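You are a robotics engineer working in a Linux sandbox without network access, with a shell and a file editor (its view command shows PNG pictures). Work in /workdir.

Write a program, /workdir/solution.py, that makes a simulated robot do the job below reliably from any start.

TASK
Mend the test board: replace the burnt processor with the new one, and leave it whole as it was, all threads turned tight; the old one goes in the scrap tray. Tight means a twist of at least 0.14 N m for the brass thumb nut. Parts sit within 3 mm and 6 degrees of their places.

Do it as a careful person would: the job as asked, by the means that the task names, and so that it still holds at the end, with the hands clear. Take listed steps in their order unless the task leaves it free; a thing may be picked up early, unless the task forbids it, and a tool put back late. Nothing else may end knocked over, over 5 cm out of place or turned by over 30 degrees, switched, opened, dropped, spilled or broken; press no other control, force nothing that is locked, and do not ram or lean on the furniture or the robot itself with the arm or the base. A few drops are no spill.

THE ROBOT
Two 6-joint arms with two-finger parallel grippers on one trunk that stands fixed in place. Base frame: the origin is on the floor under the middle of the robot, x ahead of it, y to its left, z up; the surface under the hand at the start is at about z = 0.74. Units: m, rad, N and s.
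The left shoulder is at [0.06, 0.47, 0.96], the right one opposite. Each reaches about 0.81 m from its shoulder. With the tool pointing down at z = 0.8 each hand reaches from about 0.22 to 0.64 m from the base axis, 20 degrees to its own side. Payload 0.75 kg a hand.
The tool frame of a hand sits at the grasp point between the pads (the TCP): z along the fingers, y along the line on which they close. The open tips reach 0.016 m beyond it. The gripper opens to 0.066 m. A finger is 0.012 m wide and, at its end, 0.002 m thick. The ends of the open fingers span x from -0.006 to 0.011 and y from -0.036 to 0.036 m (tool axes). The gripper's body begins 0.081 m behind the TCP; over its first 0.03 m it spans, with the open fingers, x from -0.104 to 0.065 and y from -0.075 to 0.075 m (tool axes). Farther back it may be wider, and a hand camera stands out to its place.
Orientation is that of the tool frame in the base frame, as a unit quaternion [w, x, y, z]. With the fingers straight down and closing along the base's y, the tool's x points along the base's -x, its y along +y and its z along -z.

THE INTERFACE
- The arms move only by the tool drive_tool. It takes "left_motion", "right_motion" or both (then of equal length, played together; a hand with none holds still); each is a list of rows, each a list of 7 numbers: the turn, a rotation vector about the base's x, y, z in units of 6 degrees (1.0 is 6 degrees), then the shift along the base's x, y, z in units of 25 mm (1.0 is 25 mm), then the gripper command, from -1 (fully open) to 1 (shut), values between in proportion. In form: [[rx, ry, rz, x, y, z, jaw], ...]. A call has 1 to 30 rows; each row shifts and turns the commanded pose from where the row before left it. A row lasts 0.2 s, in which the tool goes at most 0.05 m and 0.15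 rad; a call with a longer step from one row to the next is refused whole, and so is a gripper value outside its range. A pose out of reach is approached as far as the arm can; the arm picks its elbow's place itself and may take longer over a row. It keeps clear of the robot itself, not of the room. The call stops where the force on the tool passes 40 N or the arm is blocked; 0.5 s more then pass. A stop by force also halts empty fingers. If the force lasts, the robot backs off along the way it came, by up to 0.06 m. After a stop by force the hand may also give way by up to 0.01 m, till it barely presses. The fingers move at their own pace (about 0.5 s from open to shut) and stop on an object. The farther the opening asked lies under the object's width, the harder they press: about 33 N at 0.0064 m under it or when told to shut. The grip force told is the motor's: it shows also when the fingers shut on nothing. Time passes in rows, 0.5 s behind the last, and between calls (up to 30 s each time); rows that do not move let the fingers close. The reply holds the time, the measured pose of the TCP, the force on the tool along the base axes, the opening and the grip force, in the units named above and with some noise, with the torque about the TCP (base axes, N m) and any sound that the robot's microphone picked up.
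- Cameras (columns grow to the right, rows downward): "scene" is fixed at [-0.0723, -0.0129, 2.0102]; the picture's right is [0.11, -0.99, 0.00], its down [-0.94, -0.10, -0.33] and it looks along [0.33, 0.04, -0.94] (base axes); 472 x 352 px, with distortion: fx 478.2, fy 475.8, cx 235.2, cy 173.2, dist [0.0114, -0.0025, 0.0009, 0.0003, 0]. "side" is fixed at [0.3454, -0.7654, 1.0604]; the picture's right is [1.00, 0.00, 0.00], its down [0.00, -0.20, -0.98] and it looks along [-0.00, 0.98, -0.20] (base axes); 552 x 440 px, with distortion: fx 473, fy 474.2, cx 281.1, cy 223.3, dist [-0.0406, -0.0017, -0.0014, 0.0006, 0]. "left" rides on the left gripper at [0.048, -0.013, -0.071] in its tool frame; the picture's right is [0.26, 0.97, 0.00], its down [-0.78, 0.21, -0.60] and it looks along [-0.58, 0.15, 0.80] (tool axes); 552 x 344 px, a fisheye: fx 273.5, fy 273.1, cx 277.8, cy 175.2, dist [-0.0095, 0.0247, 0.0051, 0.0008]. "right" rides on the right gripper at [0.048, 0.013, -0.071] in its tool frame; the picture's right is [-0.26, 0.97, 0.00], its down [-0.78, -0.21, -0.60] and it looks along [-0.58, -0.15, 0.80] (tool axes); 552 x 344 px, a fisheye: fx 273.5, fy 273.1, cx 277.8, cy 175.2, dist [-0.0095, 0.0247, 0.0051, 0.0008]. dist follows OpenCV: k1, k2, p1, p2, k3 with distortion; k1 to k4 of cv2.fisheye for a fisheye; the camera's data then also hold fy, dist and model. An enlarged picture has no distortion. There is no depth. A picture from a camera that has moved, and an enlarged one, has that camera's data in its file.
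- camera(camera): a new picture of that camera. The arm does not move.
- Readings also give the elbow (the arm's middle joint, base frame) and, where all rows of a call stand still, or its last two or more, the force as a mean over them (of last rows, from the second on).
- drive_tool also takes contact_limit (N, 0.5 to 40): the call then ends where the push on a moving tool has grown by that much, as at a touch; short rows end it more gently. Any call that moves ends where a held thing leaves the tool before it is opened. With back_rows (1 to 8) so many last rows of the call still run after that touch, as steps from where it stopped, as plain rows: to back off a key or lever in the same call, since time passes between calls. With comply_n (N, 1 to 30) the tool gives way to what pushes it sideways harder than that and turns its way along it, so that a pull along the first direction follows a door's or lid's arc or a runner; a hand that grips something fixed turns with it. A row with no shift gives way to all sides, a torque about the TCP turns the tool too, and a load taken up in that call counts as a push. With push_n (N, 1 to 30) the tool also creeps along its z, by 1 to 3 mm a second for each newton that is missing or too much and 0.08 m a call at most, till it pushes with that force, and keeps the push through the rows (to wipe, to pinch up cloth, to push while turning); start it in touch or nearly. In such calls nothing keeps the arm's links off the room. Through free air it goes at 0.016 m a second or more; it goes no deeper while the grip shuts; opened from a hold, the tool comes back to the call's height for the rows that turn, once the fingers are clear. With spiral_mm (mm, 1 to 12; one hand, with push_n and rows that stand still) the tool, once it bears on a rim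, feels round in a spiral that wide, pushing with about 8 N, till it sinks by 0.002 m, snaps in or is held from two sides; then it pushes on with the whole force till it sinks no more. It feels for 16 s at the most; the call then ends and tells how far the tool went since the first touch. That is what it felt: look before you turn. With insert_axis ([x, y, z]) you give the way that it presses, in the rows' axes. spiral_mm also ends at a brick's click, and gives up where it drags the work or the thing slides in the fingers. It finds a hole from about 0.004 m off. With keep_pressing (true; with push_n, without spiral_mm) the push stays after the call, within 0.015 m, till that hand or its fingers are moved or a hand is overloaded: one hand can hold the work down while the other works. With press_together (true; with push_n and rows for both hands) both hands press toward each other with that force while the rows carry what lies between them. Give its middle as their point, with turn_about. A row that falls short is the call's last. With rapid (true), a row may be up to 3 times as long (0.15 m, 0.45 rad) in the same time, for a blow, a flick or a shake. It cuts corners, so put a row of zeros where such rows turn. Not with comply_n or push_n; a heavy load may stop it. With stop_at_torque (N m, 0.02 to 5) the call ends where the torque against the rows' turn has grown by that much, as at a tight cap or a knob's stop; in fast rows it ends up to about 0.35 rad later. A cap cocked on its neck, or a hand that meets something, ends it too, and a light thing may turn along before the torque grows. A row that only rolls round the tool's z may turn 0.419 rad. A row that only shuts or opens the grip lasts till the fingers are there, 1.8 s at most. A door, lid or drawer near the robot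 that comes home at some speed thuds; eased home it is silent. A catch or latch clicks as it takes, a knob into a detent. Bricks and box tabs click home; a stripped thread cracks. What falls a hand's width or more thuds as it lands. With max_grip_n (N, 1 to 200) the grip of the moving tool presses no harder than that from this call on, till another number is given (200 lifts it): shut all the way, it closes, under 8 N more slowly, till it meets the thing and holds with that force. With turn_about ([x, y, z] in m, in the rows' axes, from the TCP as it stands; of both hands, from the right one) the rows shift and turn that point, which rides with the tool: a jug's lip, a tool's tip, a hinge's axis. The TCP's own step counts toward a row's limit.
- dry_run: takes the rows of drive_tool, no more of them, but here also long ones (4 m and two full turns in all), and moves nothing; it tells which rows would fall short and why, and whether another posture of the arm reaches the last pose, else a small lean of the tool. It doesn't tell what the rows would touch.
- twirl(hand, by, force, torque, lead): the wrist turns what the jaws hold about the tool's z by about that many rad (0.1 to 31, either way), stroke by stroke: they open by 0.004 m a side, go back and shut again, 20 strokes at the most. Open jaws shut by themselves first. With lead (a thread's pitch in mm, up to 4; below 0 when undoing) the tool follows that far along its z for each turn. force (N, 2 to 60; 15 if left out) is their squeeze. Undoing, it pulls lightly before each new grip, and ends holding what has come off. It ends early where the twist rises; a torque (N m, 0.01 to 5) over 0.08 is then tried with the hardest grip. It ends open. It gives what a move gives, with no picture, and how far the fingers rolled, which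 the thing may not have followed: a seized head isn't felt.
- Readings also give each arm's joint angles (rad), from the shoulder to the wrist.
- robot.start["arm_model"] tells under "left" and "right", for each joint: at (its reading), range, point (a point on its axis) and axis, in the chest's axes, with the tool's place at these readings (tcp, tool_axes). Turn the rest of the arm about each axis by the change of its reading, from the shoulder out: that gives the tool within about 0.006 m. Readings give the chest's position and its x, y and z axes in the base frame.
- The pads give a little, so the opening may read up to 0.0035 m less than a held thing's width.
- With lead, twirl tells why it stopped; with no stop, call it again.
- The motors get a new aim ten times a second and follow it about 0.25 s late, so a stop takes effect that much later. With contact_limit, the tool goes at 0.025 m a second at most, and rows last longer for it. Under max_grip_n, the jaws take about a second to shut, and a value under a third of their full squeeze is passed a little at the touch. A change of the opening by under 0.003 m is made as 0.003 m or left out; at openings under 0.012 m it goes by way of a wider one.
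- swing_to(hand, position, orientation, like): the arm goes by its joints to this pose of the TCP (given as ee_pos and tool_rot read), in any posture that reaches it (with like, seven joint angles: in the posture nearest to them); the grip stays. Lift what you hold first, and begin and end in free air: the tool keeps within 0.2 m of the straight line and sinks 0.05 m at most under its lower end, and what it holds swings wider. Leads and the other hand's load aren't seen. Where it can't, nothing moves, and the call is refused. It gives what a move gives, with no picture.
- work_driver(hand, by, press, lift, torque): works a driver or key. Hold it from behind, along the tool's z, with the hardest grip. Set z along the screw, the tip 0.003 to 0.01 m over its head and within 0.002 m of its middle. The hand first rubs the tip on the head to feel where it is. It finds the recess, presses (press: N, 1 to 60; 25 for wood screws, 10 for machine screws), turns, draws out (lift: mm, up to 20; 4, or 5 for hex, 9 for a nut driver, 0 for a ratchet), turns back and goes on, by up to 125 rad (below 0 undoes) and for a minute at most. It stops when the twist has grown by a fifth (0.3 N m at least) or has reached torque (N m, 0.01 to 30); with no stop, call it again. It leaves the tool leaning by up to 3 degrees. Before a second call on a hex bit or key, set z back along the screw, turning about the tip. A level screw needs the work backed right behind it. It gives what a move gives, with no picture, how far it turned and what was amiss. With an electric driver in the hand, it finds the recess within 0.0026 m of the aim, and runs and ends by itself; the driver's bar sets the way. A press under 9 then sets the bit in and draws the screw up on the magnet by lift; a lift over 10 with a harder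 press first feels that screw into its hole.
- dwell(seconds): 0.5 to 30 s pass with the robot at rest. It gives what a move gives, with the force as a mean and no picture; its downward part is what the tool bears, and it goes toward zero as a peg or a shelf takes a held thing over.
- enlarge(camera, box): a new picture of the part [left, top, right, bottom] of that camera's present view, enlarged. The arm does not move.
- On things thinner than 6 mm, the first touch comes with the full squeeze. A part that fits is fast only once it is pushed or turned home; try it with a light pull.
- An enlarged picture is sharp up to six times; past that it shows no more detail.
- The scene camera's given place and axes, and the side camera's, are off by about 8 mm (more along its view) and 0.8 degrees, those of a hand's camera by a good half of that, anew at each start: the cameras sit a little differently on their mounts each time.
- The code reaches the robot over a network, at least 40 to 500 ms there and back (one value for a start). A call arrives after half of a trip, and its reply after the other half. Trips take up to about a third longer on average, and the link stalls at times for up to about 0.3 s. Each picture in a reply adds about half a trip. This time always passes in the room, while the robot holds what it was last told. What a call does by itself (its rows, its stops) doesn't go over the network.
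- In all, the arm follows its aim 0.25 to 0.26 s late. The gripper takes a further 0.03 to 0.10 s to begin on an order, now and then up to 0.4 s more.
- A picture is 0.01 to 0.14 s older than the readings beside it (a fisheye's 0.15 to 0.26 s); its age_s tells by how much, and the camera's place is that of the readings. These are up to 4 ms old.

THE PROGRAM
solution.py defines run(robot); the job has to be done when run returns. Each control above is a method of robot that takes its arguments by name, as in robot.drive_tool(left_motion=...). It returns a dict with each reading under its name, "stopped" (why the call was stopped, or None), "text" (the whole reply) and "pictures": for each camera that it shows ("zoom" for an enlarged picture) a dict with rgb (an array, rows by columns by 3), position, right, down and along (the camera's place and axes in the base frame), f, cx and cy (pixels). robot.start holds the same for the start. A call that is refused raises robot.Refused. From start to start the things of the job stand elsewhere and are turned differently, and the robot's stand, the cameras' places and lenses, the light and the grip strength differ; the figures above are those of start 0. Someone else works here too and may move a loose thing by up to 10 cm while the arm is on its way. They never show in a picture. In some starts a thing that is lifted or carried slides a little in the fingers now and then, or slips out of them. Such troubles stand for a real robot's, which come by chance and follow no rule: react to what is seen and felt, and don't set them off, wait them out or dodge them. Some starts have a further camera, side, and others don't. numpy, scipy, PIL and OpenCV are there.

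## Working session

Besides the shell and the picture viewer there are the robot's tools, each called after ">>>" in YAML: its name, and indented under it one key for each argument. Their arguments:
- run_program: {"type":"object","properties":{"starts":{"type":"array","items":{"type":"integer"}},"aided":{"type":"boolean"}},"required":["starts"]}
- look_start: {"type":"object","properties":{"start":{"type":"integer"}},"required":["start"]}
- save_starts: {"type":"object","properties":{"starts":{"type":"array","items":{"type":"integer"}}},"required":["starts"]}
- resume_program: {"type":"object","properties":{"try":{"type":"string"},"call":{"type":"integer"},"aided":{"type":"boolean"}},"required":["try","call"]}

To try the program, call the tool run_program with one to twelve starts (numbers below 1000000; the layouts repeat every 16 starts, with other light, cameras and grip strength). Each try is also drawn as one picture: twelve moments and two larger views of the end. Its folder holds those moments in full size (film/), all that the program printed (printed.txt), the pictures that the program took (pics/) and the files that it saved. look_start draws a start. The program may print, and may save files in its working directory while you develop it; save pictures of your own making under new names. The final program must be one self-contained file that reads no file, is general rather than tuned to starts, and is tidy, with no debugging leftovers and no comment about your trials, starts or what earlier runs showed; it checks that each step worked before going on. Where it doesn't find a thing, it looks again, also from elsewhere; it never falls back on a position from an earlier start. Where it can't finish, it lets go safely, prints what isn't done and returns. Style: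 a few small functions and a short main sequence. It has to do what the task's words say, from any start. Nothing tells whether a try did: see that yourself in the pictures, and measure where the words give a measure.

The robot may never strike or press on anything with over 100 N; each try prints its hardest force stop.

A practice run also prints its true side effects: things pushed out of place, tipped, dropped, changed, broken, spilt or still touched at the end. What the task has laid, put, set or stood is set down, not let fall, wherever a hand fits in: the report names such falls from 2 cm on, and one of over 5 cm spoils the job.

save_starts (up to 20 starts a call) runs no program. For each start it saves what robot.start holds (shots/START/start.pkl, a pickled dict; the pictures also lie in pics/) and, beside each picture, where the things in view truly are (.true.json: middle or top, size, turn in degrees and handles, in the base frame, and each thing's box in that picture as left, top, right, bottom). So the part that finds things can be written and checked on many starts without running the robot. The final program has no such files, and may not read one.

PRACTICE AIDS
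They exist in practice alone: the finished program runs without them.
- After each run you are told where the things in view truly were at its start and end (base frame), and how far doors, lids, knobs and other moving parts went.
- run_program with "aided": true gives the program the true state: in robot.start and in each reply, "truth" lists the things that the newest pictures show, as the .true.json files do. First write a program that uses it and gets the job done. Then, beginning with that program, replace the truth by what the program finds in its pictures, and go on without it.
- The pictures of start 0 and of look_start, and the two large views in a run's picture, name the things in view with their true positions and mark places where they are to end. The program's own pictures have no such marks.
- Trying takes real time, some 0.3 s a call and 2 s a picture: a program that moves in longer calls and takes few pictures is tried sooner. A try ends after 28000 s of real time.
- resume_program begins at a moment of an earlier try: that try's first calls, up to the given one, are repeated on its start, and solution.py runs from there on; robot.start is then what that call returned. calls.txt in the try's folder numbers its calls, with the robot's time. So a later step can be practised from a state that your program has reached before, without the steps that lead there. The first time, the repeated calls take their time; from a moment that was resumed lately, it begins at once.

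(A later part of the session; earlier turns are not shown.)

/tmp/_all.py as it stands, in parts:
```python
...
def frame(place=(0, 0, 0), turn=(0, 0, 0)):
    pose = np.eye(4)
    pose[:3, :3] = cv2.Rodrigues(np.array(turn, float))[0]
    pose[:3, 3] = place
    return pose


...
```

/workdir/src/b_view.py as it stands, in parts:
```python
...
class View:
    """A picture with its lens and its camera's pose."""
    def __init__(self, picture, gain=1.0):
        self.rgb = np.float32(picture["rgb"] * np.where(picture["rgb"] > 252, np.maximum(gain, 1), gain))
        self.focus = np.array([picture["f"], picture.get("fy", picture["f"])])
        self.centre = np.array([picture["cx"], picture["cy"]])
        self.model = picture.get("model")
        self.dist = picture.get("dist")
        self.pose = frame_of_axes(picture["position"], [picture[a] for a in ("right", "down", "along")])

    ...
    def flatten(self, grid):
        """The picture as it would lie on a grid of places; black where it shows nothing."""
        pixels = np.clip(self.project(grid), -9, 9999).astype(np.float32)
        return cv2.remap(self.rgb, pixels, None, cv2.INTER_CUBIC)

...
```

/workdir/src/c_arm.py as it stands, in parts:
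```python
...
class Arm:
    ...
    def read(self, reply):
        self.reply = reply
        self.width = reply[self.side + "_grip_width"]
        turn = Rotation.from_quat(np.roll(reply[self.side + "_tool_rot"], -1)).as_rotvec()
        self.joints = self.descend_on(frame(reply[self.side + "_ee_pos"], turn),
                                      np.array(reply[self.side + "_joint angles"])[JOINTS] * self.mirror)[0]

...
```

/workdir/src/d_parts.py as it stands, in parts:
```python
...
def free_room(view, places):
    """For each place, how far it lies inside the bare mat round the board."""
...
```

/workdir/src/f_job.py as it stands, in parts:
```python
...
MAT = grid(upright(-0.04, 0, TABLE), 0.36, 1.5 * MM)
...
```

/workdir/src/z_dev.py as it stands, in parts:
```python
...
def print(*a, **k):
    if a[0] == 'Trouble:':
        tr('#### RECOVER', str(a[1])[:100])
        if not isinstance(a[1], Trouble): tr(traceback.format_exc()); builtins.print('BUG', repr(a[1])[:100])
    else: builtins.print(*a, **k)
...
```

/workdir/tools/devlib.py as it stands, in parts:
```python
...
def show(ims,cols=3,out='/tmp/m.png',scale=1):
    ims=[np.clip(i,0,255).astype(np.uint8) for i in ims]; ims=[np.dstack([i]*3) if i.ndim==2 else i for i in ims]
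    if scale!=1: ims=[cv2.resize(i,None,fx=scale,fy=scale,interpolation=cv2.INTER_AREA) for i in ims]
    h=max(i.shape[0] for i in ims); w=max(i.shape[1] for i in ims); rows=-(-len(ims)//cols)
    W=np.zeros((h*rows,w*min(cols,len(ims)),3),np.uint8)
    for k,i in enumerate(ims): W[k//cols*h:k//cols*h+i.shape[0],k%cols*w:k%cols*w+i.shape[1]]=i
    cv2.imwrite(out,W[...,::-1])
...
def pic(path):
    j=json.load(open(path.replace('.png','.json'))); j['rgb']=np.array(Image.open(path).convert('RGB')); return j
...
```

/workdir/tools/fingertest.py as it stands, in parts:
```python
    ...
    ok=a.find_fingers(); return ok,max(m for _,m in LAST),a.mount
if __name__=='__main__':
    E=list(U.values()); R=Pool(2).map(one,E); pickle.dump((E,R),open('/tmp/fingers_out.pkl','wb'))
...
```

>>> run_program:
  starts: [410,411,412,413,414,415,416,417,418,419,420,421]

```text
start 410: the program ran to its end; ended at 1328 s after 1123 calls; force stops 0; side effects: none; picture: runs/080_start410/film.png
truly, at the start (base frame, m): new processor middle [0.315, -0.034, 0.755], turned -96.0 degrees; finned aluminium block middle [0.462, 0.062, 0.78], turned -90.0 degrees; black clamp bar middle [0.462, 0.062, 0.773], turned -90.0 degrees; brass thumb nut middle [0.462, 0.122, 0.788], turned -90.0 degrees; brass thumb nut middle [0.462, 0.002, 0.788], turned -90.0 degrees; rig scrap top [0.487, -0.138, 0.744], turned -90.0 degrees; pink chip rest middle [0.312, 0.267, 0.746], turned -90.0 degrees; pink chip rest middle [0.315, -0.034, 0.746], turned -96.0 degrees; scrap tray middle [0.487, -0.138, 0.751], turned -90.0 degrees; black blower middle [0.317, -0.315, 0.745], turned -98.0 degrees; disk caddy middle [0.437, -0.313, 0.745], turned -87.0 degrees; swab tube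 middle [0.365, 0.457, 0.781], turned -90.0 degrees; test board leaflet middle [0.72, 0.113, 0.873], turned -90.0 degrees; copper heat pipe middle [0.547, -0.408, 0.753], turned -90.0 degrees; green swab lid middle [0.365, 0.513, 0.748], turned -90.0 degrees; blue main board middle [0.377, -0.46, 0.748], turned -88.0 degrees
truly, at the end (base frame, m): new processor middle [0.462, 0.062, 0.761], turned -90.0 degrees; finned aluminium block middle [0.462, 0.062, 0.78], turned -90.0 degrees; black clamp bar middle [0.463, 0.062, 0.774], turned -90.0 degrees; brass thumb nut middle [0.462, 0.122, 0.789], turned -109.0 degrees; brass thumb nut middle [0.462, 0.002, 0.788], turned 19.0 degrees; burnt processor middle [0.473, -0.145, 0.746], turned -90.0 degrees; rig scrap top [0.487, -0.138, 0.744], turned -90.0 degrees; swab tube middle [0.365, 0.457, 0.781], turned -90.0 degrees; yellow dusting brush middle [0.365, 0.57, 0.785], turned -90.0 degrees; green swab lid middle [0.365, 0.513, 0.748], turned -90.0 degrees; blue main board middle [0.377, -0.46, 0.748], turned -88.0 degrees; orange spray cap middle [0.365, 0.625, 0.752], turned -90.0 degrees; blue spray bottle middle [0.365, 0.685, 0.793], turned -90.0 degrees; black blower middle [0.317, -0.315, 0.745], turned -98.0 degrees; pink chip rest middle [0.312, 0.267, 0.746], turned -90.0 degrees; disk caddy middle [0.437, -0.313, 0.745], turned -87.0 degrees

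start 411: the program ran to its end; ended at 3018 s after 2157 calls; force stops 1, the hardest at 42 N; side effects: none; picture: runs/080_start411/film.png
truly, at the start (base frame, m): new processor middle [0.302, 0.016, 0.755], turned -81.0 degrees; finned aluminium block middle [0.462, 0.062, 0.78], turned -90.0 degrees; black clamp bar middle [0.462, 0.062, 0.773], turned -90.0 degrees; brass thumb nut middle [0.462, 0.122, 0.788], turned -90.0 degrees; brass thumb nut middle [0.462, 0.002, 0.788], turned -90.0 degrees; rig scrap top [0.487, -0.138, 0.744], turned -90.0 degrees; pink chip rest middle [0.302, 0.016, 0.746], turned -81.0 degrees; scrap tray middle [0.487, -0.138, 0.751], turned -90.0 degrees; pink chip rest middle [0.312, 0.267, 0.746], turned -90.0 degrees; black blower middle [0.317, -0.315, 0.745], turned -98.0 degrees; disk caddy middle [0.437, -0.313, 0.745], turned -87.0 degrees; swab tube middle [0.365, 0.457, 0.781], turned -90.0 degrees; test board leaflet middle [0.693, -0.077, 0.873], turned -91.0 degrees; green swab lid middle [0.365, 0.513, 0.748], turned -90.0 degrees; copper heat pipe middle [0.547, -0.408, 0.753], turned -90.0 degrees; yellow dusting brush middle [0.365, 0.57, 0.785], turned -90.0 degrees
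truly, at the end (base frame, m): new processor middle [0.462, 0.062, 0.761], turned -90.0 degrees; finned aluminium block middle [0.462, 0.062, 0.78], turned -90.0 degrees; black clamp bar middle [0.463, 0.062, 0.774], turned -90.0 degrees; brass thumb nut middle [0.462, 0.122, 0.789], turned 35.0 degrees; brass thumb nut middle [0.462, 0.002, 0.788], turned 151.0 degrees; burnt processor middle [0.478, -0.145, 0.746], turned -91.0 degrees; rig scrap top [0.487, -0.138, 0.744], turned -90.0 degrees; yellow dusting brush middle [0.365, 0.57, 0.785], turned -90.0 degrees; swab tube middle [0.365, 0.457, 0.781], turned -90.0 degrees; green swab lid middle [0.365, 0.513, 0.748], turned -90.0 degrees; blue main board middle [0.377, -0.46, 0.748], turned -88.0 degrees; orange spray cap middle [0.365, 0.625, 0.752], turned -90.0 degrees; black blower middle [0.317, -0.315, 0.745], turned -98.0 degrees; pink chip rest middle [0.312, 0.267, 0.746], turned -90.0 degrees; disk caddy middle [0.437, -0.313, 0.745], turned -87.0 degrees; pink cooler rest middle [0.547, -0.41, 0.748], turned -90.0 degrees
Trouble: the right nut does not catch its thread
Trouble: the right nut is not as it should be
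Trouble: the right nut is not as it should be
Trouble: the right nut does not catch its thread
Trouble: stopped in row 24 (left hand): the force on the tool passed its limit at 42 N (the readings are from after the stop); the commanded pose is now the measured one
Trouble: the right nut does not catch its thread

start 412: the program ran to its end; ended at 1761 s after 1525 calls; force stops 0; side effects: none; picture: runs/080_start412/film.png
truly, at the start (base frame, m): new processor middle [0.323, -0.138, 0.755], turned -119.0 degrees; finned aluminium block middle [0.412, 0.112, 0.78], turned -90.0 degrees; black clamp bar middle [0.412, 0.112, 0.773], turned -90.0 degrees; brass thumb nut middle [0.412, 0.172, 0.788], turned -90.0 degrees; brass thumb nut middle [0.412, 0.052, 0.788], turned -90.0 degrees; rig scrap top [0.437, -0.088, 0.744], turned -90.0 degrees; pink chip rest middle [0.323, -0.138, 0.746], turned -119.0 degrees; scrap tray middle [0.437, -0.088, 0.751], turned -90.0 degrees; pink chip rest middle [0.262, 0.317, 0.746], turned -90.0 degrees; disk caddy middle [0.387, -0.263, 0.745], turned -87.0 degrees; black blower middle [0.267, -0.265, 0.745], turned -98.0 degrees; swab tube middle [0.315, 0.507, 0.781], turned -90.0 degrees; copper heat pipe middle [0.497, -0.358, 0.753], turned -90.0 degrees; test board leaflet middle [0.735, -0.022, 0.873], turned -88.0 degrees; green swab lid middle [0.315, 0.563, 0.748], turned -90.0 degrees; pink cooler rest middle [0.497, -0.36, 0.748], turned -90.0 degrees
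truly, at the end (base frame, m): new processor middle [0.412, 0.112, 0.761], turned -89.0 degrees; finned aluminium block middle [0.412, 0.112, 0.78], turned -90.0 degrees; black clamp bar middle [0.412, 0.112, 0.774], turned -90.0 degrees; brass thumb nut middle [0.412, 0.172, 0.789], turned -112.0 degrees; brass thumb nut middle [0.412, 0.052, 0.788], turned -60.0 degrees; burnt processor middle [0.433, -0.08, 0.746], turned -91.0 degrees; rig scrap top [0.437, -0.088, 0.744], turned -90.0 degrees; swab tube middle [0.315, 0.507, 0.781], turned -90.0 degrees; yellow dusting brush middle [0.315, 0.62, 0.785], turned -90.0 degrees; green swab lid middle [0.315, 0.563, 0.748], turned -90.0 degrees; blue main board middle [0.327, -0.41, 0.748], turned -88.0 degrees; orange spray cap middle [0.315, 0.675, 0.752], turned -90.0 degrees; blue spray bottle middle [0.315, 0.735, 0.793], turned -90.0 degrees; pink chip rest middle [0.262, 0.317, 0.746], turned -90.0 degrees; pink cooler rest middle [0.497, -0.36, 0.748], turned -90.0 degrees; black blower middle [0.267, -0.265, 0.745], turned -98.0 degrees
Trouble: the burnt processor is not as it should be
Trouble: stopped in row 11 (left hand): the held thing left the tool; the commanded pose is now the measured one
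Trouble: stopped in row 4 (left hand): the held thing left the tool; the commanded pose is now the measured one
Trouble: stopped in row 5 (left hand): the held thing left the tool; the commanded pose is now the measured one
Trouble: the left nut is not as it should be
Trouble: there is no room to turn the left nut over
Trouble: there is no room to turn the left nut over
Trouble: there is no room to turn the left nut over
Trouble: there is no room to turn the left nut over
Trouble: there is no room to turn the left nut over
Trouble: there is no room to turn the left nut over

start 413: the program ran to its end; ended at 1012 s after 650 calls; force stops 0; side effects: none; picture: runs/080_start413/film.png
truly, at the start (base frame, m): new processor middle [0.278, -0.009, 0.755], turned -59.0 degrees; finned aluminium block middle [0.362, 0.212, 0.78], turned -90.0 degrees; black clamp bar middle [0.362, 0.212, 0.773], turned -90.0 degrees; brass thumb nut middle [0.362, 0.272, 0.788], turned -90.0 degrees; brass thumb nut middle [0.362, 0.152, 0.788], turned -90.0 degrees; rig scrap top [0.387, 0.012, 0.744], turned -90.0 degrees; scrap tray middle [0.387, 0.012, 0.751], turned -90.0 degrees; pink chip rest middle [0.278, -0.009, 0.746], turned -59.0 degrees; disk caddy middle [0.337, -0.163, 0.745], turned -87.0 degrees; black blower middle [0.217, -0.165, 0.745], turned -98.0 degrees; test board leaflet middle [0.601, 0.12, 0.873], turned -84.0 degrees; copper heat pipe middle [0.447, -0.258, 0.753], turned -90.0 degrees; pink chip rest middle [0.212, 0.417, 0.746], turned -90.0 degrees; pink cooler rest middle [0.447, -0.26, 0.748], turned -90.0 degrees; swab tube middle [0.265, 0.607, 0.781], turned -90.0 degrees; blue main board middle [0.277, -0.31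, 0.748], turned -88.0 degrees
truly, at the end (base frame, m): new processor middle [0.362, 0.212, 0.761], turned -90.0 degrees; finned aluminium block middle [0.362, 0.212, 0.78], turned -90.0 degrees; black clamp bar middle [0.362, 0.212, 0.774], turned -90.0 degrees; brass thumb nut middle [0.32, 0.04, 0.75], turned -27.0 degrees; brass thumb nut middle [0.271, 0.054, 0.75], turned 76.0 degrees; burnt processor middle [0.376, 0.022, 0.746], turned -88.0 degrees; rig scrap top [0.387, 0.012, 0.744], turned -90.0 degrees; swab tube middle [0.265, 0.607, 0.781], turned -90.0 degrees; pink chip rest middle [0.212, 0.417, 0.746], turned -90.0 degrees; green swab lid middle [0.265, 0.663, 0.748], turned -90.0 degrees; yellow dusting brush middle [0.265, 0.72, 0.785], turned -90.0 degrees; blue main board middle [0.277, -0.31, 0.748], turned -88.0 degrees; orange spray cap middle [0.265, 0.775, 0.752], turned -90.0 degrees; right lid hinge middle [0.547, -0.365, 0.766], turned -85.0 degrees; white cleaning caddy middle [0.45, 0.74, 0.754], turned -90.0 degrees; blue spray bottle middle [0.265, 0.835, 0.793], turned -90.0 degrees
Trouble: the left nut is not as it should be
Trouble: there is no room to turn the left nut over
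Trouble: there is no room to turn the left nut over
Trouble: there is no room to turn the left nut over
Trouble: there is no room to turn the left nut over
Trouble: there is no room to turn the left nut over
Trouble: there is no room to turn the left nut over
Trouble: there is no room to turn the left nut over
Trouble: there is no room to turn the left nut over
Trouble: there is no room to turn the left nut over
Not done: fit the left nut; fit the right nut; tighten the right nut; tighten the left nut; check that the right nut is still tight; take the hands away

start 414: the program ran to its end; ended at 1416 s after 1312 calls; force stops 0; side effects: none; picture: runs/080_start414/film.png
truly, at the start (base frame, m): new processor middle [0.293, -0.105, 0.755], turned -56.0 degrees; finned aluminium block middle [0.412, 0.112, 0.78], turned -90.0 degrees; black clamp bar middle [0.412, 0.112, 0.773], turned -90.0 degrees; brass thumb nut middle [0.412, 0.172, 0.788], turned -90.0 degrees; brass thumb nut middle [0.412, 0.052, 0.788], turned -90.0 degrees; rig scrap top [0.437, -0.088, 0.744], turned -90.0 degrees; pink chip rest middle [0.262, 0.317, 0.746], turned -90.0 degrees; pink chip rest middle [0.293, -0.105, 0.746], turned -56.0 degrees; scrap tray middle [0.437, -0.088, 0.751], turned -90.0 degrees; black blower middle [0.267, -0.265, 0.745], turned -98.0 degrees; test board leaflet middle [0.691, 0.093, 0.873], turned -109.0 degrees; swab tube middle [0.315, 0.507, 0.781], turned -90.0 degrees; disk caddy middle [0.387, -0.263, 0.745], turned -87.0 degrees; green swab lid middle [0.315, 0.563, 0.748], turned -90.0 degrees
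truly, at the end (base frame, m): new processor middle [0.412, 0.112, 0.761], turned -90.0 degrees; finned aluminium block middle [0.412, 0.112, 0.78], turned -90.0 degrees; black clamp bar middle [0.413, 0.112, 0.774], turned -90.0 degrees; brass thumb nut middle [0.412, 0.172, 0.789], turned 37.0 degrees; brass thumb nut middle [0.412, 0.052, 0.788], turned -30.0 degrees; burnt processor middle [0.43, -0.08, 0.746], turned -90.0 degrees; rig scrap top [0.437, -0.088, 0.744], turned -90.0 degrees; swab tube middle [0.315, 0.507, 0.781], turned -90.0 degrees; yellow dusting brush middle [0.315, 0.62, 0.785], turned -90.0 degrees; green swab lid middle [0.315, 0.563, 0.748], turned -90.0 degrees; blue main board middle [0.327, -0.41, 0.748], turned -88.0 degrees; orange spray cap middle [0.315, 0.675, 0.752], turned -90.0 degrees; blue spray bottle middle [0.315, 0.735, 0.793], turned -90.0 degrees; pink chip rest middle [0.262, 0.317, 0.746], turned -90.0 degrees; pink cooler rest middle [0.497, -0.36, 0.748], turned -90.0 degrees; black blower middle [0.267, -0.265, 0.745], turned -98.0 degrees
Trouble: the right nut is not as it should be

start 415: the program ran to its end; ended at 1444 s after 1125 calls; force stops 0; side effects: none; picture: runs/080_start415/film.png
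truly, at the start (base frame, m): new processor middle [0.283, -0.02, 0.755], turned -110.0 degrees; finned aluminium block middle [0.362, 0.212, 0.78], turned -90.0 degrees; black clamp bar middle [0.362, 0.212, 0.773], turned -90.0 degrees; brass thumb nut middle [0.362, 0.272, 0.788], turned -90.0 degrees; brass thumb nut middle [0.362, 0.152, 0.788], turned -90.0 degrees; rig scrap top [0.387, 0.012, 0.744], turned -90.0 degrees; pink chip rest middle [0.283, -0.02, 0.746], turned -110.0 degrees; scrap tray middle [0.387, 0.012, 0.751], turned -90.0 degrees; disk caddy middle [0.337, -0.163, 0.745], turned -87.0 degrees; black blower middle [0.217, -0.165, 0.745], turned -98.0 degrees; swab tube middle [0.265, 0.607, 0.781], turned -90.0 degrees; pink chip rest middle [0.212, 0.417, 0.746], turned -90.0 degrees; copper heat pipe middle [0.447, -0.258, 0.753], turned -90.0 degrees; green swab lid middle [0.265, 0.663, 0.748], turned -90.0 degrees; pink cooler rest middle [0.447, -0.26, 0.748], turned -90.0 degrees; blue main board middle [0.277, -0.31, 0.748], turned -88.0 degrees
truly, at the end (base frame, m): new processor middle [0.362, 0.212, 0.761], turned -90.0 degrees; finned aluminium block middle [0.362, 0.212, 0.78], turned -90.0 degrees; black clamp bar middle [0.363, 0.211, 0.773], turned -90.0 degrees; brass thumb nut middle [0.362, 0.272, 0.789], turned 21.0 degrees; brass thumb nut middle [0.362, 0.152, 0.788], turned -56.0 degrees; burnt processor middle [0.377, 0.022, 0.746], turned -91.0 degrees; rig scrap top [0.387, 0.012, 0.744], turned -90.0 degrees; swab tube middle [0.265, 0.607, 0.781], turned -90.0 degrees; green swab lid middle [0.265, 0.663, 0.748], turned -90.0 degrees; pink chip rest middle [0.212, 0.417, 0.746], turned -90.0 degrees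; yellow dusting brush middle [0.265, 0.72, 0.785], turned -90.0 degrees; blue main board middle [0.277, -0.31, 0.748], turned -88.0 degrees; orange spray cap middle [0.265, 0.775, 0.752], turned -90.0 degrees; blue spray bottle middle [0.265, 0.835, 0.793], turned -90.0 degrees; white cleaning caddy middle [0.45, 0.74, 0.754], turned -90.0 degrees; right lid hinge middle [0.547, -0.365, 0.766], turned -85.0 degrees
Trouble: stopped in row 16 (left hand): the held thing left the tool; the commanded pose is now the measured one

start 416: the program ran to its end; ended at 1626 s after 1153 calls; force stops 0; side effects: none; picture: runs/080_start416/film.png
truly, at the start (base frame, m): new processor middle [0.267, 0.008, 0.755], turned -86.0 degrees; finned aluminium block middle [0.412, 0.112, 0.78], turned -90.0 degrees; black clamp bar middle [0.412, 0.112, 0.773], turned -90.0 degrees; brass thumb nut middle [0.412, 0.172, 0.788], turned -90.0 degrees; brass thumb nut middle [0.412, 0.052, 0.788], turned -90.0 degrees; rig scrap top [0.437, -0.088, 0.744], turned -90.0 degrees; scrap tray middle [0.437, -0.088, 0.751], turned -90.0 degrees; pink chip rest middle [0.262, 0.317, 0.746], turned -90.0 degrees; pink chip rest middle [0.267, 0.008, 0.746], turned -86.0 degrees; disk caddy middle [0.387, -0.263, 0.745], turned -87.0 degrees; swab tube middle [0.315, 0.507, 0.781], turned -90.0 degrees; black blower middle [0.267, -0.265, 0.745], turned -98.0 degrees; copper heat pipe middle [0.497, -0.358, 0.753], turned -90.0 degrees; test board leaflet middle [0.689, 0.059, 0.873], turned -72.0 degrees; pink cooler rest middle [0.497, -0.36, 0.748], turned -90.0 degrees; yellow dusting brush middle [0.315, 0.62, 0.785], turned -90.0 degrees
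truly, at the end (base frame, m): new processor middle [0.412, 0.112, 0.761], turned -90.0 degrees; finned aluminium block middle [0.412, 0.112, 0.78], turned -90.0 degrees; black clamp bar middle [0.413, 0.111, 0.773], turned -90.0 degrees; brass thumb nut middle [0.412, 0.172, 0.789], turned -10.0 degrees; brass thumb nut middle [0.412, 0.052, 0.788], turned -47.0 degrees; burnt processor middle [0.431, -0.081, 0.746], turned -90.0 degrees; rig scrap top [0.437, -0.088, 0.744], turned -90.0 degrees; swab tube middle [0.315, 0.507, 0.781], turned -90.0 degrees; yellow dusting brush middle [0.315, 0.62, 0.785], turned -90.0 degrees; green swab lid middle [0.315, 0.563, 0.748], turned -90.0 degrees; blue main board middle [0.327, -0.41, 0.748], turned -88.0 degrees; orange spray cap middle [0.315, 0.675, 0.752], turned -90.0 degrees; blue spray bottle middle [0.315, 0.735, 0.793], turned -90.0 degrees; pink chip rest middle [0.262, 0.317, 0.746], turned -90.0 degrees; pink cooler rest middle [0.497, -0.36, 0.748], turned -90.0 degrees; black blower middle [0.267, -0.265, 0.745], turned -98.0 degrees
Trouble: the burnt processor is not as it should be

start 417: the program ran to its end; ended at 1482 s after 1055 calls; force stops 0; side effects: none; picture: runs/080_start417/film.png
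truly, at the start (base frame, m): new processor middle [0.31, 0.062, 0.755], turned -91.0 degrees; finned aluminium block middle [0.412, 0.212, 0.78], turned -90.0 degrees; black clamp bar middle [0.412, 0.212, 0.773], turned -90.0 degrees; brass thumb nut middle [0.412, 0.272, 0.788], turned -90.0 degrees; brass thumb nut middle [0.412, 0.152, 0.788], turned -90.0 degrees; rig scrap top [0.424, 0.036, 0.744], turned 24.0 degrees; pink chip rest middle [0.31, 0.062, 0.746], turned -91.0 degrees; scrap tray middle [0.424, 0.036, 0.751], turned 24.0 degrees; pink chip rest middle [0.262, 0.417, 0.746], turned -90.0 degrees; disk caddy middle [0.387, -0.163, 0.745], turned -87.0 degrees; black blower middle [0.267, -0.165, 0.745], turned -98.0 degrees; swab tube middle [0.315, 0.607, 0.781], turned -90.0 degrees; copper heat pipe middle [0.497, -0.258, 0.753], turned -90.0 degrees; test board leaflet middle [0.655, 0.116, 0.873], turned -88.0 degrees; green swab lid middle [0.315, 0.663, 0.748], turned -90.0 degrees; yellow dusting brush middle [0.315, 0.72, 0.785], turned -90.0 degrees
truly, at the end (base frame, m): new processor middle [0.412, 0.212, 0.761], turned -90.0 degrees; finned aluminium block middle [0.412, 0.212, 0.78], turned -90.0 degrees; black clamp bar middle [0.413, 0.212, 0.774], turned -90.0 degrees; brass thumb nut middle [0.412, 0.272, 0.789], turned 18.0 degrees; brass thumb nut middle [0.412, 0.152, 0.788], turned -32.0 degrees; burnt processor middle [0.419, 0.042, 0.746], turned -66.0 degrees; rig scrap top [0.424, 0.036, 0.744], turned 24.0 degrees; swab tube middle [0.315, 0.607, 0.781], turned -90.0 degrees; pink chip rest middle [0.262, 0.417, 0.746], turned -90.0 degrees; green swab lid middle [0.315, 0.663, 0.748], turned -90.0 degrees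; yellow dusting brush middle [0.315, 0.72, 0.785], turned -90.0 degrees; blue main board middle [0.327, -0.31, 0.748], turned -88.0 degrees; orange spray cap middle [0.315, 0.775, 0.752], turned -90.0 degrees; blue spray bottle middle [0.315, 0.835, 0.793], turned -90.0 degrees; white cleaning caddy middle [0.5, 0.74, 0.754], turned -90.0 degrees; right lid hinge middle [0.597, -0.365, 0.766], turned -85.0 degrees

start 418: the program ran to its end; ended at 1289 s after 1124 calls; force stops 0; side effects: none; picture: runs/080_start418/film.png
truly, at the start (base frame, m): new processor middle [0.342, 0.041, 0.755], turned -93.0 degrees; finned aluminium block middle [0.462, 0.212, 0.78], turned -90.0 degrees; black clamp bar middle [0.462, 0.212, 0.773], turned -90.0 degrees; brass thumb nut middle [0.462, 0.272, 0.788], turned -90.0 degrees; brass thumb nut middle [0.462, 0.152, 0.788], turned -90.0 degrees; rig scrap top [0.487, 0.012, 0.744], turned -90.0 degrees; pink chip rest middle [0.342, 0.041, 0.746], turned -93.0 degrees; black blower middle [0.317, -0.165, 0.745], turned -98.0 degrees; pink chip rest middle [0.312, 0.417, 0.746], turned -90.0 degrees; disk caddy middle [0.437, -0.163, 0.745], turned -87.0 degrees; scrap tray middle [0.487, 0.012, 0.751], turned -90.0 degrees; swab tube middle [0.365, 0.607, 0.781], turned -90.0 degrees; blue main board middle [0.377, -0.31, 0.748], turned -88.0 degrees; green swab lid middle [0.365, 0.663, 0.748], turned -90.0 degrees; copper heat pipe middle [0.547, -0.258, 0.753], turned -90.0 degrees; test board leaflet middle [0.691, 0.194, 0.873], turned -91.0 degrees
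truly, at the end (base frame, m): new processor middle [0.462, 0.212, 0.761], turned -90.0 degrees; finned aluminium block middle [0.462, 0.212, 0.78], turned -90.0 degrees; black clamp bar middle [0.463, 0.211, 0.774], turned -90.0 degrees; brass thumb nut middle [0.462, 0.272, 0.789], turned 40.0 degrees; brass thumb nut middle [0.462, 0.152, 0.788], turned -102.0 degrees; burnt processor middle [0.482, 0.02, 0.746], turned -89.0 degrees; rig scrap top [0.487, 0.012, 0.744], turned -90.0 degrees; swab tube middle [0.365, 0.607, 0.781], turned -90.0 degrees; pink chip rest middle [0.312, 0.417, 0.746], turned -90.0 degrees; green swab lid middle [0.365, 0.663, 0.748], turned -90.0 degrees; yellow dusting brush middle [0.365, 0.72, 0.785], turned -90.0 degrees; blue main board middle [0.377, -0.31, 0.748], turned -88.0 degrees; blue spray bottle middle [0.365, 0.835, 0.793], turned -90.0 degrees; black blower middle [0.317, -0.165, 0.745], turned -98.0 degrees
Trouble: something is in the way at the new processor

start 419: the program ran to its end; ended at 1598 s after 1263 calls; force stops 0; side effects: none; picture: runs/080_start419/film.png
truly, at the start (base frame, m): new processor middle [0.273, -0.03, 0.755], turned -61.0 degrees; finned aluminium block middle [0.412, 0.112, 0.78], turned -90.0 degrees; black clamp bar middle [0.412, 0.112, 0.773], turned -90.0 degrees; brass thumb nut middle [0.412, 0.172, 0.788], turned -90.0 degrees; brass thumb nut middle [0.412, 0.052, 0.788], turned -90.0 degrees; rig scrap top [0.437, -0.088, 0.744], turned -90.0 degrees; pink chip rest middle [0.262, 0.317, 0.746], turned -90.0 degrees; swab tube middle [0.315, 0.507, 0.781], turned -90.0 degrees; pink chip rest middle [0.273, -0.03, 0.746], turned -61.0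 degrees; scrap tray middle [0.437, -0.088, 0.751], turned -90.0 degrees; test board leaflet middle [0.627, 0.028, 0.873], turned -91.0 degrees; green swab lid middle [0.315, 0.563, 0.748], turned -90.0 degrees; black blower middle [0.267, -0.265, 0.745], turned -98.0 degrees; disk caddy middle [0.387, -0.263, 0.745], turned -87.0 degrees; yellow dusting brush middle [0.315, 0.62, 0.785], turned -90.0 degrees
truly, at the end (base frame, m): new processor middle [0.412, 0.112, 0.761], turned -89.0 degrees; finned aluminium block middle [0.412, 0.112, 0.78], turned -90.0 degrees; black clamp bar middle [0.413, 0.112, 0.774], turned -90.0 degrees; brass thumb nut middle [0.412, 0.172, 0.789], turned 64.0 degrees; brass thumb nut middle [0.412, 0.052, 0.788], turned -7.0 degrees; burnt processor middle [0.431, -0.08, 0.746], turned -91.0 degrees; rig scrap top [0.437, -0.088, 0.744], turned -90.0 degrees; swab tube middle [0.315, 0.507, 0.781], turned -90.0 degrees; yellow dusting brush middle [0.315, 0.62, 0.785], turned -90.0 degrees; green swab lid middle [0.315, 0.563, 0.748], turned -90.0 degrees; blue main board middle [0.327, -0.41, 0.748], turned -88.0 degrees; orange spray cap middle [0.315, 0.675, 0.752], turned -90.0 degrees; blue spray bottle middle [0.315, 0.735, 0.793], turned -90.0 degrees; pink chip rest middle [0.262, 0.317, 0.746], turned -90.0 degrees; pink cooler rest middle [0.497, -0.36, 0.748], turned -90.0 degrees; black blower middle [0.267, -0.265, 0.745], turned -98.0 degrees
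Trouble: the right nut is not as it should be

start 420: the program ran to its end; ended at 1340 s after 1241 calls; force stops 0; side effects: none; picture: runs/080_start420/film.png
truly, at the start (base frame, m): new processor middle [0.299, -0.094, 0.755], turned -99.0 degrees; finned aluminium block middle [0.412, 0.112, 0.78], turned -90.0 degrees; black clamp bar middle [0.412, 0.112, 0.773], turned -90.0 degrees; brass thumb nut middle [0.412, 0.172, 0.788], turned -90.0 degrees; brass thumb nut middle [0.412, 0.052, 0.788], turned -90.0 degrees; rig scrap top [0.417, -0.092, 0.744], turned 161.0 degrees; pink chip rest middle [0.299, -0.094, 0.746], turned -99.0 degrees; scrap tray middle [0.417, -0.092, 0.751], turned 161.0 degrees; pink chip rest middle [0.262, 0.317, 0.746], turned -90.0 degrees; disk caddy middle [0.387, -0.263, 0.745], turned -87.0 degrees; black blower middle [0.267, -0.265, 0.745], turned -98.0 degrees; copper heat pipe middle [0.497, -0.358, 0.753], turned -90.0 degrees; test board leaflet middle [0.714, 0.01, 0.873], turned -84.0 degrees; swab tube middle [0.315, 0.507, 0.781], turned -90.0 degrees; pink cooler rest middle [0.497, -0.36, 0.748], turned -90.0 degrees
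truly, at the end (base frame, m): new processor middle [0.412, 0.112, 0.761], turned -90.0 degrees; finned aluminium block middle [0.412, 0.112, 0.78], turned -90.0 degrees; black clamp bar middle [0.413, 0.111, 0.773], turned -90.0 degrees; brass thumb nut middle [0.412, 0.172, 0.789], turned 16.0 degrees; brass thumb nut middle [0.412, 0.052, 0.788], turned 72.0 degrees; burnt processor middle [0.412, -0.083, 0.746], turned -109.0 degrees; rig scrap top [0.417, -0.092, 0.744], turned 161.0 degrees; swab tube middle [0.315, 0.507, 0.781], turned -90.0 degrees; yellow dusting brush middle [0.315, 0.62, 0.785], turned -90.0 degrees; green swab lid middle [0.315, 0.563, 0.748], turned -90.0 degrees; blue main board middle [0.327, -0.41, 0.748], turned -88.0 degrees; orange spray cap middle [0.315, 0.675, 0.752], turned -90.0 degrees; blue spray bottle middle [0.315, 0.735, 0.793], turned -90.0 degrees; pink chip rest middle [0.262, 0.317, 0.746], turned -90.0 degrees; black blower middle [0.267, -0.265, 0.745], turned -98.0 degrees; pink cooler rest middle [0.497, -0.36, 0.748], turned -90.0 degrees
Trouble: the burnt processor is not as it should be

start 421: the program ran to its end; ended at 1582 s after 1204 calls; force stops 2, the hardest at 40 N; side effects: none; picture: runs/080_start421/film.png
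truly, at the start (base frame, m): new processor middle [0.303, -0.056, 0.755], turned -69.0 degrees; finned aluminium block middle [0.412, 0.112, 0.78], turned -90.0 degrees; black clamp bar middle [0.412, 0.112, 0.773], turned -90.0 degrees; brass thumb nut middle [0.412, 0.172, 0.788], turned -90.0 degrees; brass thumb nut middle [0.412, 0.052, 0.788], turned -90.0 degrees; rig scrap top [0.408, -0.061, 0.744], turned -83.0 degrees; pink chip rest middle [0.303, -0.056, 0.746], turned -69.0 degrees; scrap tray middle [0.408, -0.061, 0.751], turned -83.0 degrees; disk caddy middle [0.387, -0.263, 0.745], turned -87.0 degrees; black blower middle [0.267, -0.265, 0.745], turned -98.0 degrees; pink chip rest middle [0.262, 0.317, 0.746], turned -90.0 degrees; test board leaflet middle [0.65, 0.012, 0.873], turned -104.0 degrees; copper heat pipe middle [0.497, -0.358, 0.753], turned -90.0 degrees; swab tube middle [0.315, 0.507, 0.781], turned -90.0 degrees; pink cooler rest middle [0.497, -0.36, 0.748], turned -90.0 degrees; blue main board middle [0.327, -0.41, 0.748], turned -88.0 degrees
truly, at the end (base frame, m): new processor middle [0.412, 0.112, 0.761], turned -90.0 degrees; finned aluminium block middle [0.412, 0.112, 0.78], turned -90.0 degrees; black clamp bar middle [0.413, 0.112, 0.774], turned -90.0 degrees; brass thumb nut middle [0.412, 0.172, 0.789], turned 9.0 degrees; brass thumb nut middle [0.412, 0.052, 0.788], turned 124.0 degrees; burnt processor middle [0.401, -0.054, 0.746], turned -84.0 degrees; rig scrap top [0.408, -0.061, 0.744], turned -83.0 degrees; swab tube middle [0.315, 0.507, 0.781], turned -90.0 degrees; yellow dusting brush middle [0.315, 0.62, 0.785], turned -90.0 degrees; green swab lid middle [0.315, 0.563, 0.748], turned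 -90.0 degrees; blue main board middle [0.327, -0.41, 0.748], turned -88.0 degrees; orange spray cap middle [0.315, 0.675, 0.752], turned -90.0 degrees; blue spray bottle middle [0.315, 0.735, 0.793], turned -90.0 degrees; pink chip rest middle [0.262, 0.317, 0.746], turned -90.0 degrees; pink cooler rest middle [0.497, -0.36, 0.748], turned -90.0 degrees; black blower middle [0.267, -0.265, 0.745], turned -98.0 degrees
Trouble: stopped in row 10 (left hand): the force on the tool passed its limit at 40 N (the readings are from after the stop); the commanded pose is now the measured one
Trouble: stopped in row 7 (left hand): the force on the tool passed its limit at 40 N (the readings are from after the stop); the commanded pose is now the measured one
```

```bash
cd /workdir && tail -12 runs/080_start413/calls.txt; ls runs/080_start413/pics | tail -12; cat tools/pics.py; cat tools/parktest.py | head -40; cat tools/stands.py | head -30; sed -n 60,90p tools/devlib.py
```

```text
639 949.1 s enlarge
640 949.4 s enlarge
641 949.8 s enlarge
642 969.9 s enlarge
643 970.3 s enlarge
644 970.6 s enlarge
645 990.5 s enlarge
646 990.9 s enlarge
647 991.2 s enlarge
648 1011.0 s enlarge
649 1011.3 s enlarge
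650 1011.7 s enlarge
697_zoom.json
697_zoom.png
699_zoom.json
699_zoom.png
700_zoom.json
700_zoom.png
701_zoom.json
701_zoom.png
702_zoom.json
702_zoom.png
703_zoom.json
703_zoom.png
import sys
exec(open('/workdir/tools/devlib.py').read())
ims=[]; S=int(os.environ.get('S',330))
for a in sys.argv[1:]:
    if 'start' in a: r=Replay(a,0); continue
    k=min(r.files,key=lambda m:abs(m-int(a))); im=pic(r.files[k])['rgb']; im=cv2.resize(im,None,fx=S/max(im.shape),fy=S/max(im.shape),interpolation=cv2.INTER_AREA); cv2.putText(im,str(k),(3,14),0,.5,(0,255,0)); ims.append(im)
show(ims,int(os.environ.get('C',4)))
import sys,re
exec(open('/workdir/tools/devlib.py').read())
ims=[];seen=set()
for f in sorted(glob.glob('/workdir/runs/*/s2.pkl'))[::-1]:
    run=f.split('/')[-2]; lay=int(run.split('start')[1])%16
    if lay in seen or int(run[:3])<50: continue
    t=open(f.replace('s2.pkl','trace.txt')).read(); m=re.search(r'(\d+) set_aside: right nut \[(.*?)\]',t)
    if not m: continue
    job=load_job(f); n=int(m.group(1)); r=Replay(run,n-1); job.bench.robot=r; job.clear_view=lambda:None
    if not hasattr(job,'block_place'): continue
    seen.add(lay)
    hand=job.nearest_hand(STUDS[1]); 
    p=job.set_aside(job.nuts[1],[hand],(-0.06,-0.15))
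    print(lay,run,hand.side,'old',m.group(2),'new',p[:2,3]/MM,'chip',job.fresh.pose[:2,3]/MM)
    r.n=n-1; v=job.bench.zoom(MAT[::480, ::480].reshape(-1, 3)); im=v.flatten(MAT).clip(0,255).astype(np.uint8).copy()
    def px(q): return (int((q[1]-MAT[0,0,1])/1.5e-3),int((q[0]-MAT[0,0,0])/1.5e-3))
    cv2.circle(im,px(p[:2,3]),7,(0,255,0),2); cv2.circle(im,px(np.array([float(x) for x in m.group(2).split()])*MM),7,(255,0,255),1); cv2.circle(im,px(job.block_place[:2,3]),25,(0,255,255),1)
    cv2.putText(im,str(lay),(20,130),0,.8,(0,255,0),2); ims.append(im[100:360,20:420])
show(ims,4,scale=.75)
exec(open('/workdir/tools/devlib.py').read())
job=load_job('/workdir/runs/075_start213/s2.pkl')
for h in job.hands: h.error=h.error*0
known={(412,112),(412,212),(462,212),(462,-38),(462,162),(412,162),(462,62),(362,212)}
for x in (362,412,462,512):
    s=''
    for y in range(-88,263,50):
        job.bench.base=frame((-x*MM,-y*MM,0)); out=[]
        for pose,g in ((SOCKET,job.fresh.grips[0]),(SEAT,job.block.grips[0]),(STUDS[0],job.nuts[0].grip(0)),(STUDS[1],job.nuts[0].grip(0))):
            h=job.nearest_hand(pose); out.append(f'{h.side[0]}{h.lean_for(pose@g)/DEG:.0f}')
        s+=f" {'*' if (x,y) in known else ' '}{y:4d}:"+','.join(out).ljust(15)
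    print(x,s)
        s.log = pickle.load(open(f'/workdir/runs/{run}/log.pkl', 'rb')); s.until = until
        files = [f for f in sorted(glob.glob(f'/workdir/runs/{run}/pics/*.png'), key=lambda f: int(f.split('/')[-1].split('_')[0])) if '/000_' not in f]
        shots = [e[0] for e in s.log if e[1] in ('camera', 'enlarge')]
        s.files = dict(zip(shots, files[-len(shots):])); s.by = {e[0]: e for e in s.log}; s.n = n
    def __getattr__(s, name):
        def call(**kw):
            s.n += 1
            if s.n > s.until or s.n not in s.by: raise Done()
            n, was, _, r = s.by[s.n]; assert was == name, (n, was, name)
            if n in s.files: r = dict(r, pictures={'zoom' if name == 'enlarge' else kw['camera']: pic(s.files[n])})
            return r
        return call
def replay(run, step, until):
    class U(pickle.Unpickler):
        def persistent_load(s, i): return None
    n = U(open(f'/workdir/runs/{run}/s{step}.pkl', 'rb')).load()['n']
    job = load_job(f'/workdir/runs/{run}/s{step}.pkl'); rob = Replay(run, n, until)
    for o in (job, job.bench, *job.hands): o.robot = rob
    return job, rob
def play_from(job, step):
    try:
        for _, st in job.steps()[step:]: job.persist(st)
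    except Done: pass
```

View /workdir/runs/080_start413/film.png

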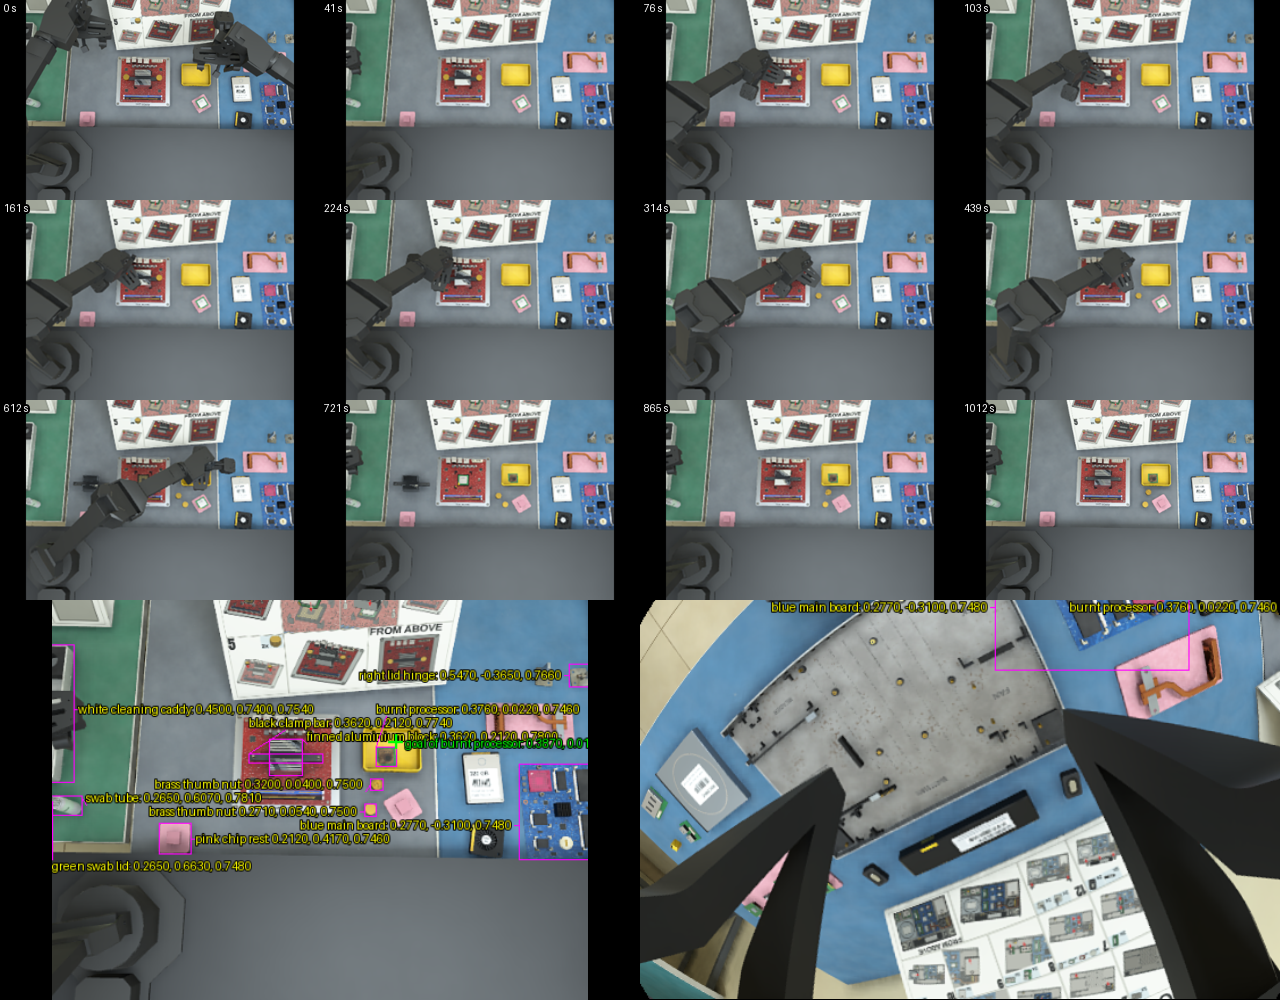

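```bash
cd /workdir && sed -n '/^class Bench/,/^# ----/p' src/b_view.py; python3 - <<'E'
import json,glob
for run in ('080_start413','080_start412'):
    t=open(f'runs/{run}/calls.txt').read().split('\n')
    prev=None
    for l in t:
        p=l.split()
        if len(p)>3 and p[0].isdigit():
            if prev and float(p[1])-prev>15: print(run,l)
            prev=float(p[1])
E
```

```text
class Bench:
    """The fixed camera, tied to the board, the map of the board's print, and the loose parts."""

    def __init__(self, robot):
        self.robot = robot
        self.base = self.shift = np.eye(4)
        self.overview = self.known = self.gain = None
        self.parts = []

    def map_board(self):
        self.overview = View(self.robot.camera(camera="scene")["pictures"]["scene"])
        self.base = self.shift = inv(self.outline_board())
        self.overview.pose = self.shift @ self.overview.pose
        self.gain = self.overview.balance()
        self.align()
        quarters = [self.zoom(carry(upright(x, y, PCB), cuboid(0.1, 0.1, 0, 0)))
                    for x in (-0.042, 0.042) for y in (-0.042, 0.042)]
        prints, seen = zip(*(print_of(view.flatten(MAP)) for view in quarters))
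        self.known = (sum(prints) / np.maximum(sum(seen), 1)).astype(np.float32)

    def ahead(self, places):
        """How far places lie ahead of the robot's platform."""
        return carry(inv(self.base), places)[..., 0] - PLATFORM_FRONT

    def bears(self, pose):
        """Whether a place lies on the bench, between the platform and the things at the back."""
        return self.ahead(pose[:3, 3]) > 0 and pose[0, 3] < 0.15

    def zoom(self, points):
        reply = self.robot.enlarge(camera="scene", box=self.overview.box_round(points))
        view = View(reply["pictures"]["zoom"], self.gain)
        view.pose = self.shift @ view.pose
        return view

    def outline_board(self):
        places = grid(upright(0.45, 0, PCB), 0.6, 2.5 * MM)
        reds = blobs(is_red(self.overview.flatten(places)), places, bridge=7)
        squares = [(abs(length - PCB_SIDE) + abs(width - PCB_SIDE) + 0.03 * (1 - fill), pose)
                   for pose, length, width, fill in reds]
        miss, pose = min(squares, key=lambda s: s[0], default=(1, None))
        if miss > 0.04:
            raise Trouble("the test board is not in sight")
        return upright(pose[0, 3], pose[1, 3], 0, wrapped(yaw_of(pose), np.pi / 2))

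    def align(self):
        """Correct the camera's pose so that the circuit board's outline fits."""
        slab = cuboid(PCB_SIDE, PCB_SIDE, -1.6 * MM, 0)
        view = self.zoom(carry(upright(0, 0, PCB), slab * 1.12))

        def lying(x):
            return frame(x[:3] + (0, 0, PCB), x[3:])

        x, match = fit_outlines([blurred(redness(view.rgb), 0.8)], lambda x: [view.project(carry(lying(x), slab))],
                                np.array([0.01, 0.01, 0.02, 0.01, 0.01, 0.05]), (10, 5, 3, 2))
        if match < 0.6:
            raise Trouble("the outline of the test board is hidden")
        correction = upright(0, 0, PCB) @ inv(lying(x))
        self.shift = correction @ self.shift
        self.overview.pose = correction @ self.overview.pose


080_start413 627 865.3 s enlarge
080_start413 630 885.6 s enlarge
080_start413 633 906.0 s enlarge
080_start413 636 928.0 s enlarge
080_start413 639 949.1 s enlarge
080_start413 642 969.9 s enlarge
080_start413 645 990.5 s enlarge
080_start413 648 1011.0 s enlarge
```

```bash
cd /workdir && cat > tools/roomtest.py <<'E'
import sys
exec(open('/workdir/tools/devlib.py').read())
def board_view(path, board):
    v=View(pic(path)); v.pose=frame((-board[0],-board[1],0))@v.pose; return v
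def paint(v):
    room=free_room(v,MAT); im=v.flatten(MAT).clip(0,255).astype(np.uint8).copy()
    im[room>0]=(im[room>0]*.6+(0,90,0)).astype(np.uint8); im[room>.025]=(im[room>.025]*.6+(90,0,90)).astype(np.uint8)
    return im[60:380]
def surveys(run):
    out=[]
    for f in sorted(glob.glob(f'/workdir/runs/{run}/pics/*_zoom.json'),key=lambda f:int(f.split('/')[-1].split('_')[0])):
        j=json.load(open(f))
        if j['position'][2]>1.7 and j['f']<1000: out.append(f.replace('.json','.png'))
    return out
if __name__=='__main__':
    ims=[]
    for run,board in (('080_start413',(.362,.212)),('080_start412',(.412,.112))):
        S=surveys(run); print(len(S),[s.split('/')[-1][:3] for s in S])
        for s in (S[0],S[1],S[-2] if '413' in run else S[-4]): ims.append(paint(board_view(s,board)))
    show(ims,3,scale=.8)
E
python3 tools/roomtest.py
```

```text
0 []Traceback (most recent call last):
  File "/workdir/tools/roomtest.py", line 19, in <module>
    for s in (S[0],S[1],S[-2] if '413' in run else S[-4]): ims.append(paint(board_view(s,board)))
              ~^^^
IndexError: list index out of range
```

View /tmp/m.png

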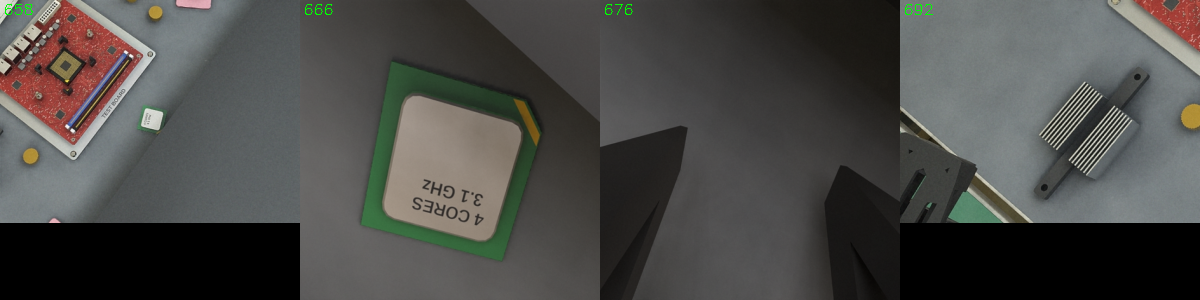

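```bash
cd /workdir && python3 - <<'E'
import json,glob
from collections import Counter
print(Counter(round(j['f'],-2) for j in (json.load(open(f)) for f in glob.glob('runs/080_start413/pics/*_zoom.json')) if j['position'][2]>1.5), json.load(open('runs/080_start413/pics/703_zoom.json')))
E
sed -i "s/j\['position'\]\[2\]>1.7 and j\['f'\]<1000/j['position'][2]>1.5 and j['f']<1.2*min(json.load(open(g))['f'] for g in F if json.load(open(g))['position'][2]>1.5)/; s/    for f in sorted(glob.glob(f'\/workdir\/runs\/{run}\/pics\/\*_zoom.json'),key=lambda f:int(f.split('\/')\[-1\].split('_')\[0\])):/    F=sorted(glob.glob(f'\/workdir\/runs\/{run}\/pics\/*_zoom.json'),key=lambda f:int(f.split('\/')[-1].split('_')[0]))\n    for f in F:/" tools/roomtest.py; python3 tools/roomtest.py
```

```text
Counter({1200.0: 23, 1300.0: 18, 500.0: 15, 3500.0: 2, 3600.0: 1, 3400.0: 1, 1800.0: 1}) {'position': [0.1265, 0.1536, 1.6981], 'right': [0.014, -0.9999, 0.0], 'down': [-0.9872, -0.0138, -0.1586], 'along': [0.1586, 0.0022, -0.9873], 'f': 484.7, 'cx': 257.9, 'cy': 178.8, 'age_s': 0.107}
15 ['039', '052', '229', '374', '430', '491', '676', '680', '683', '686', '690', '693', '696', '700', '703']
17 ['039', '052', '221', '357', '415', '500', '543', '610', '676', '714', '936', '939', '942', '945', '948', '951', '954']
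```

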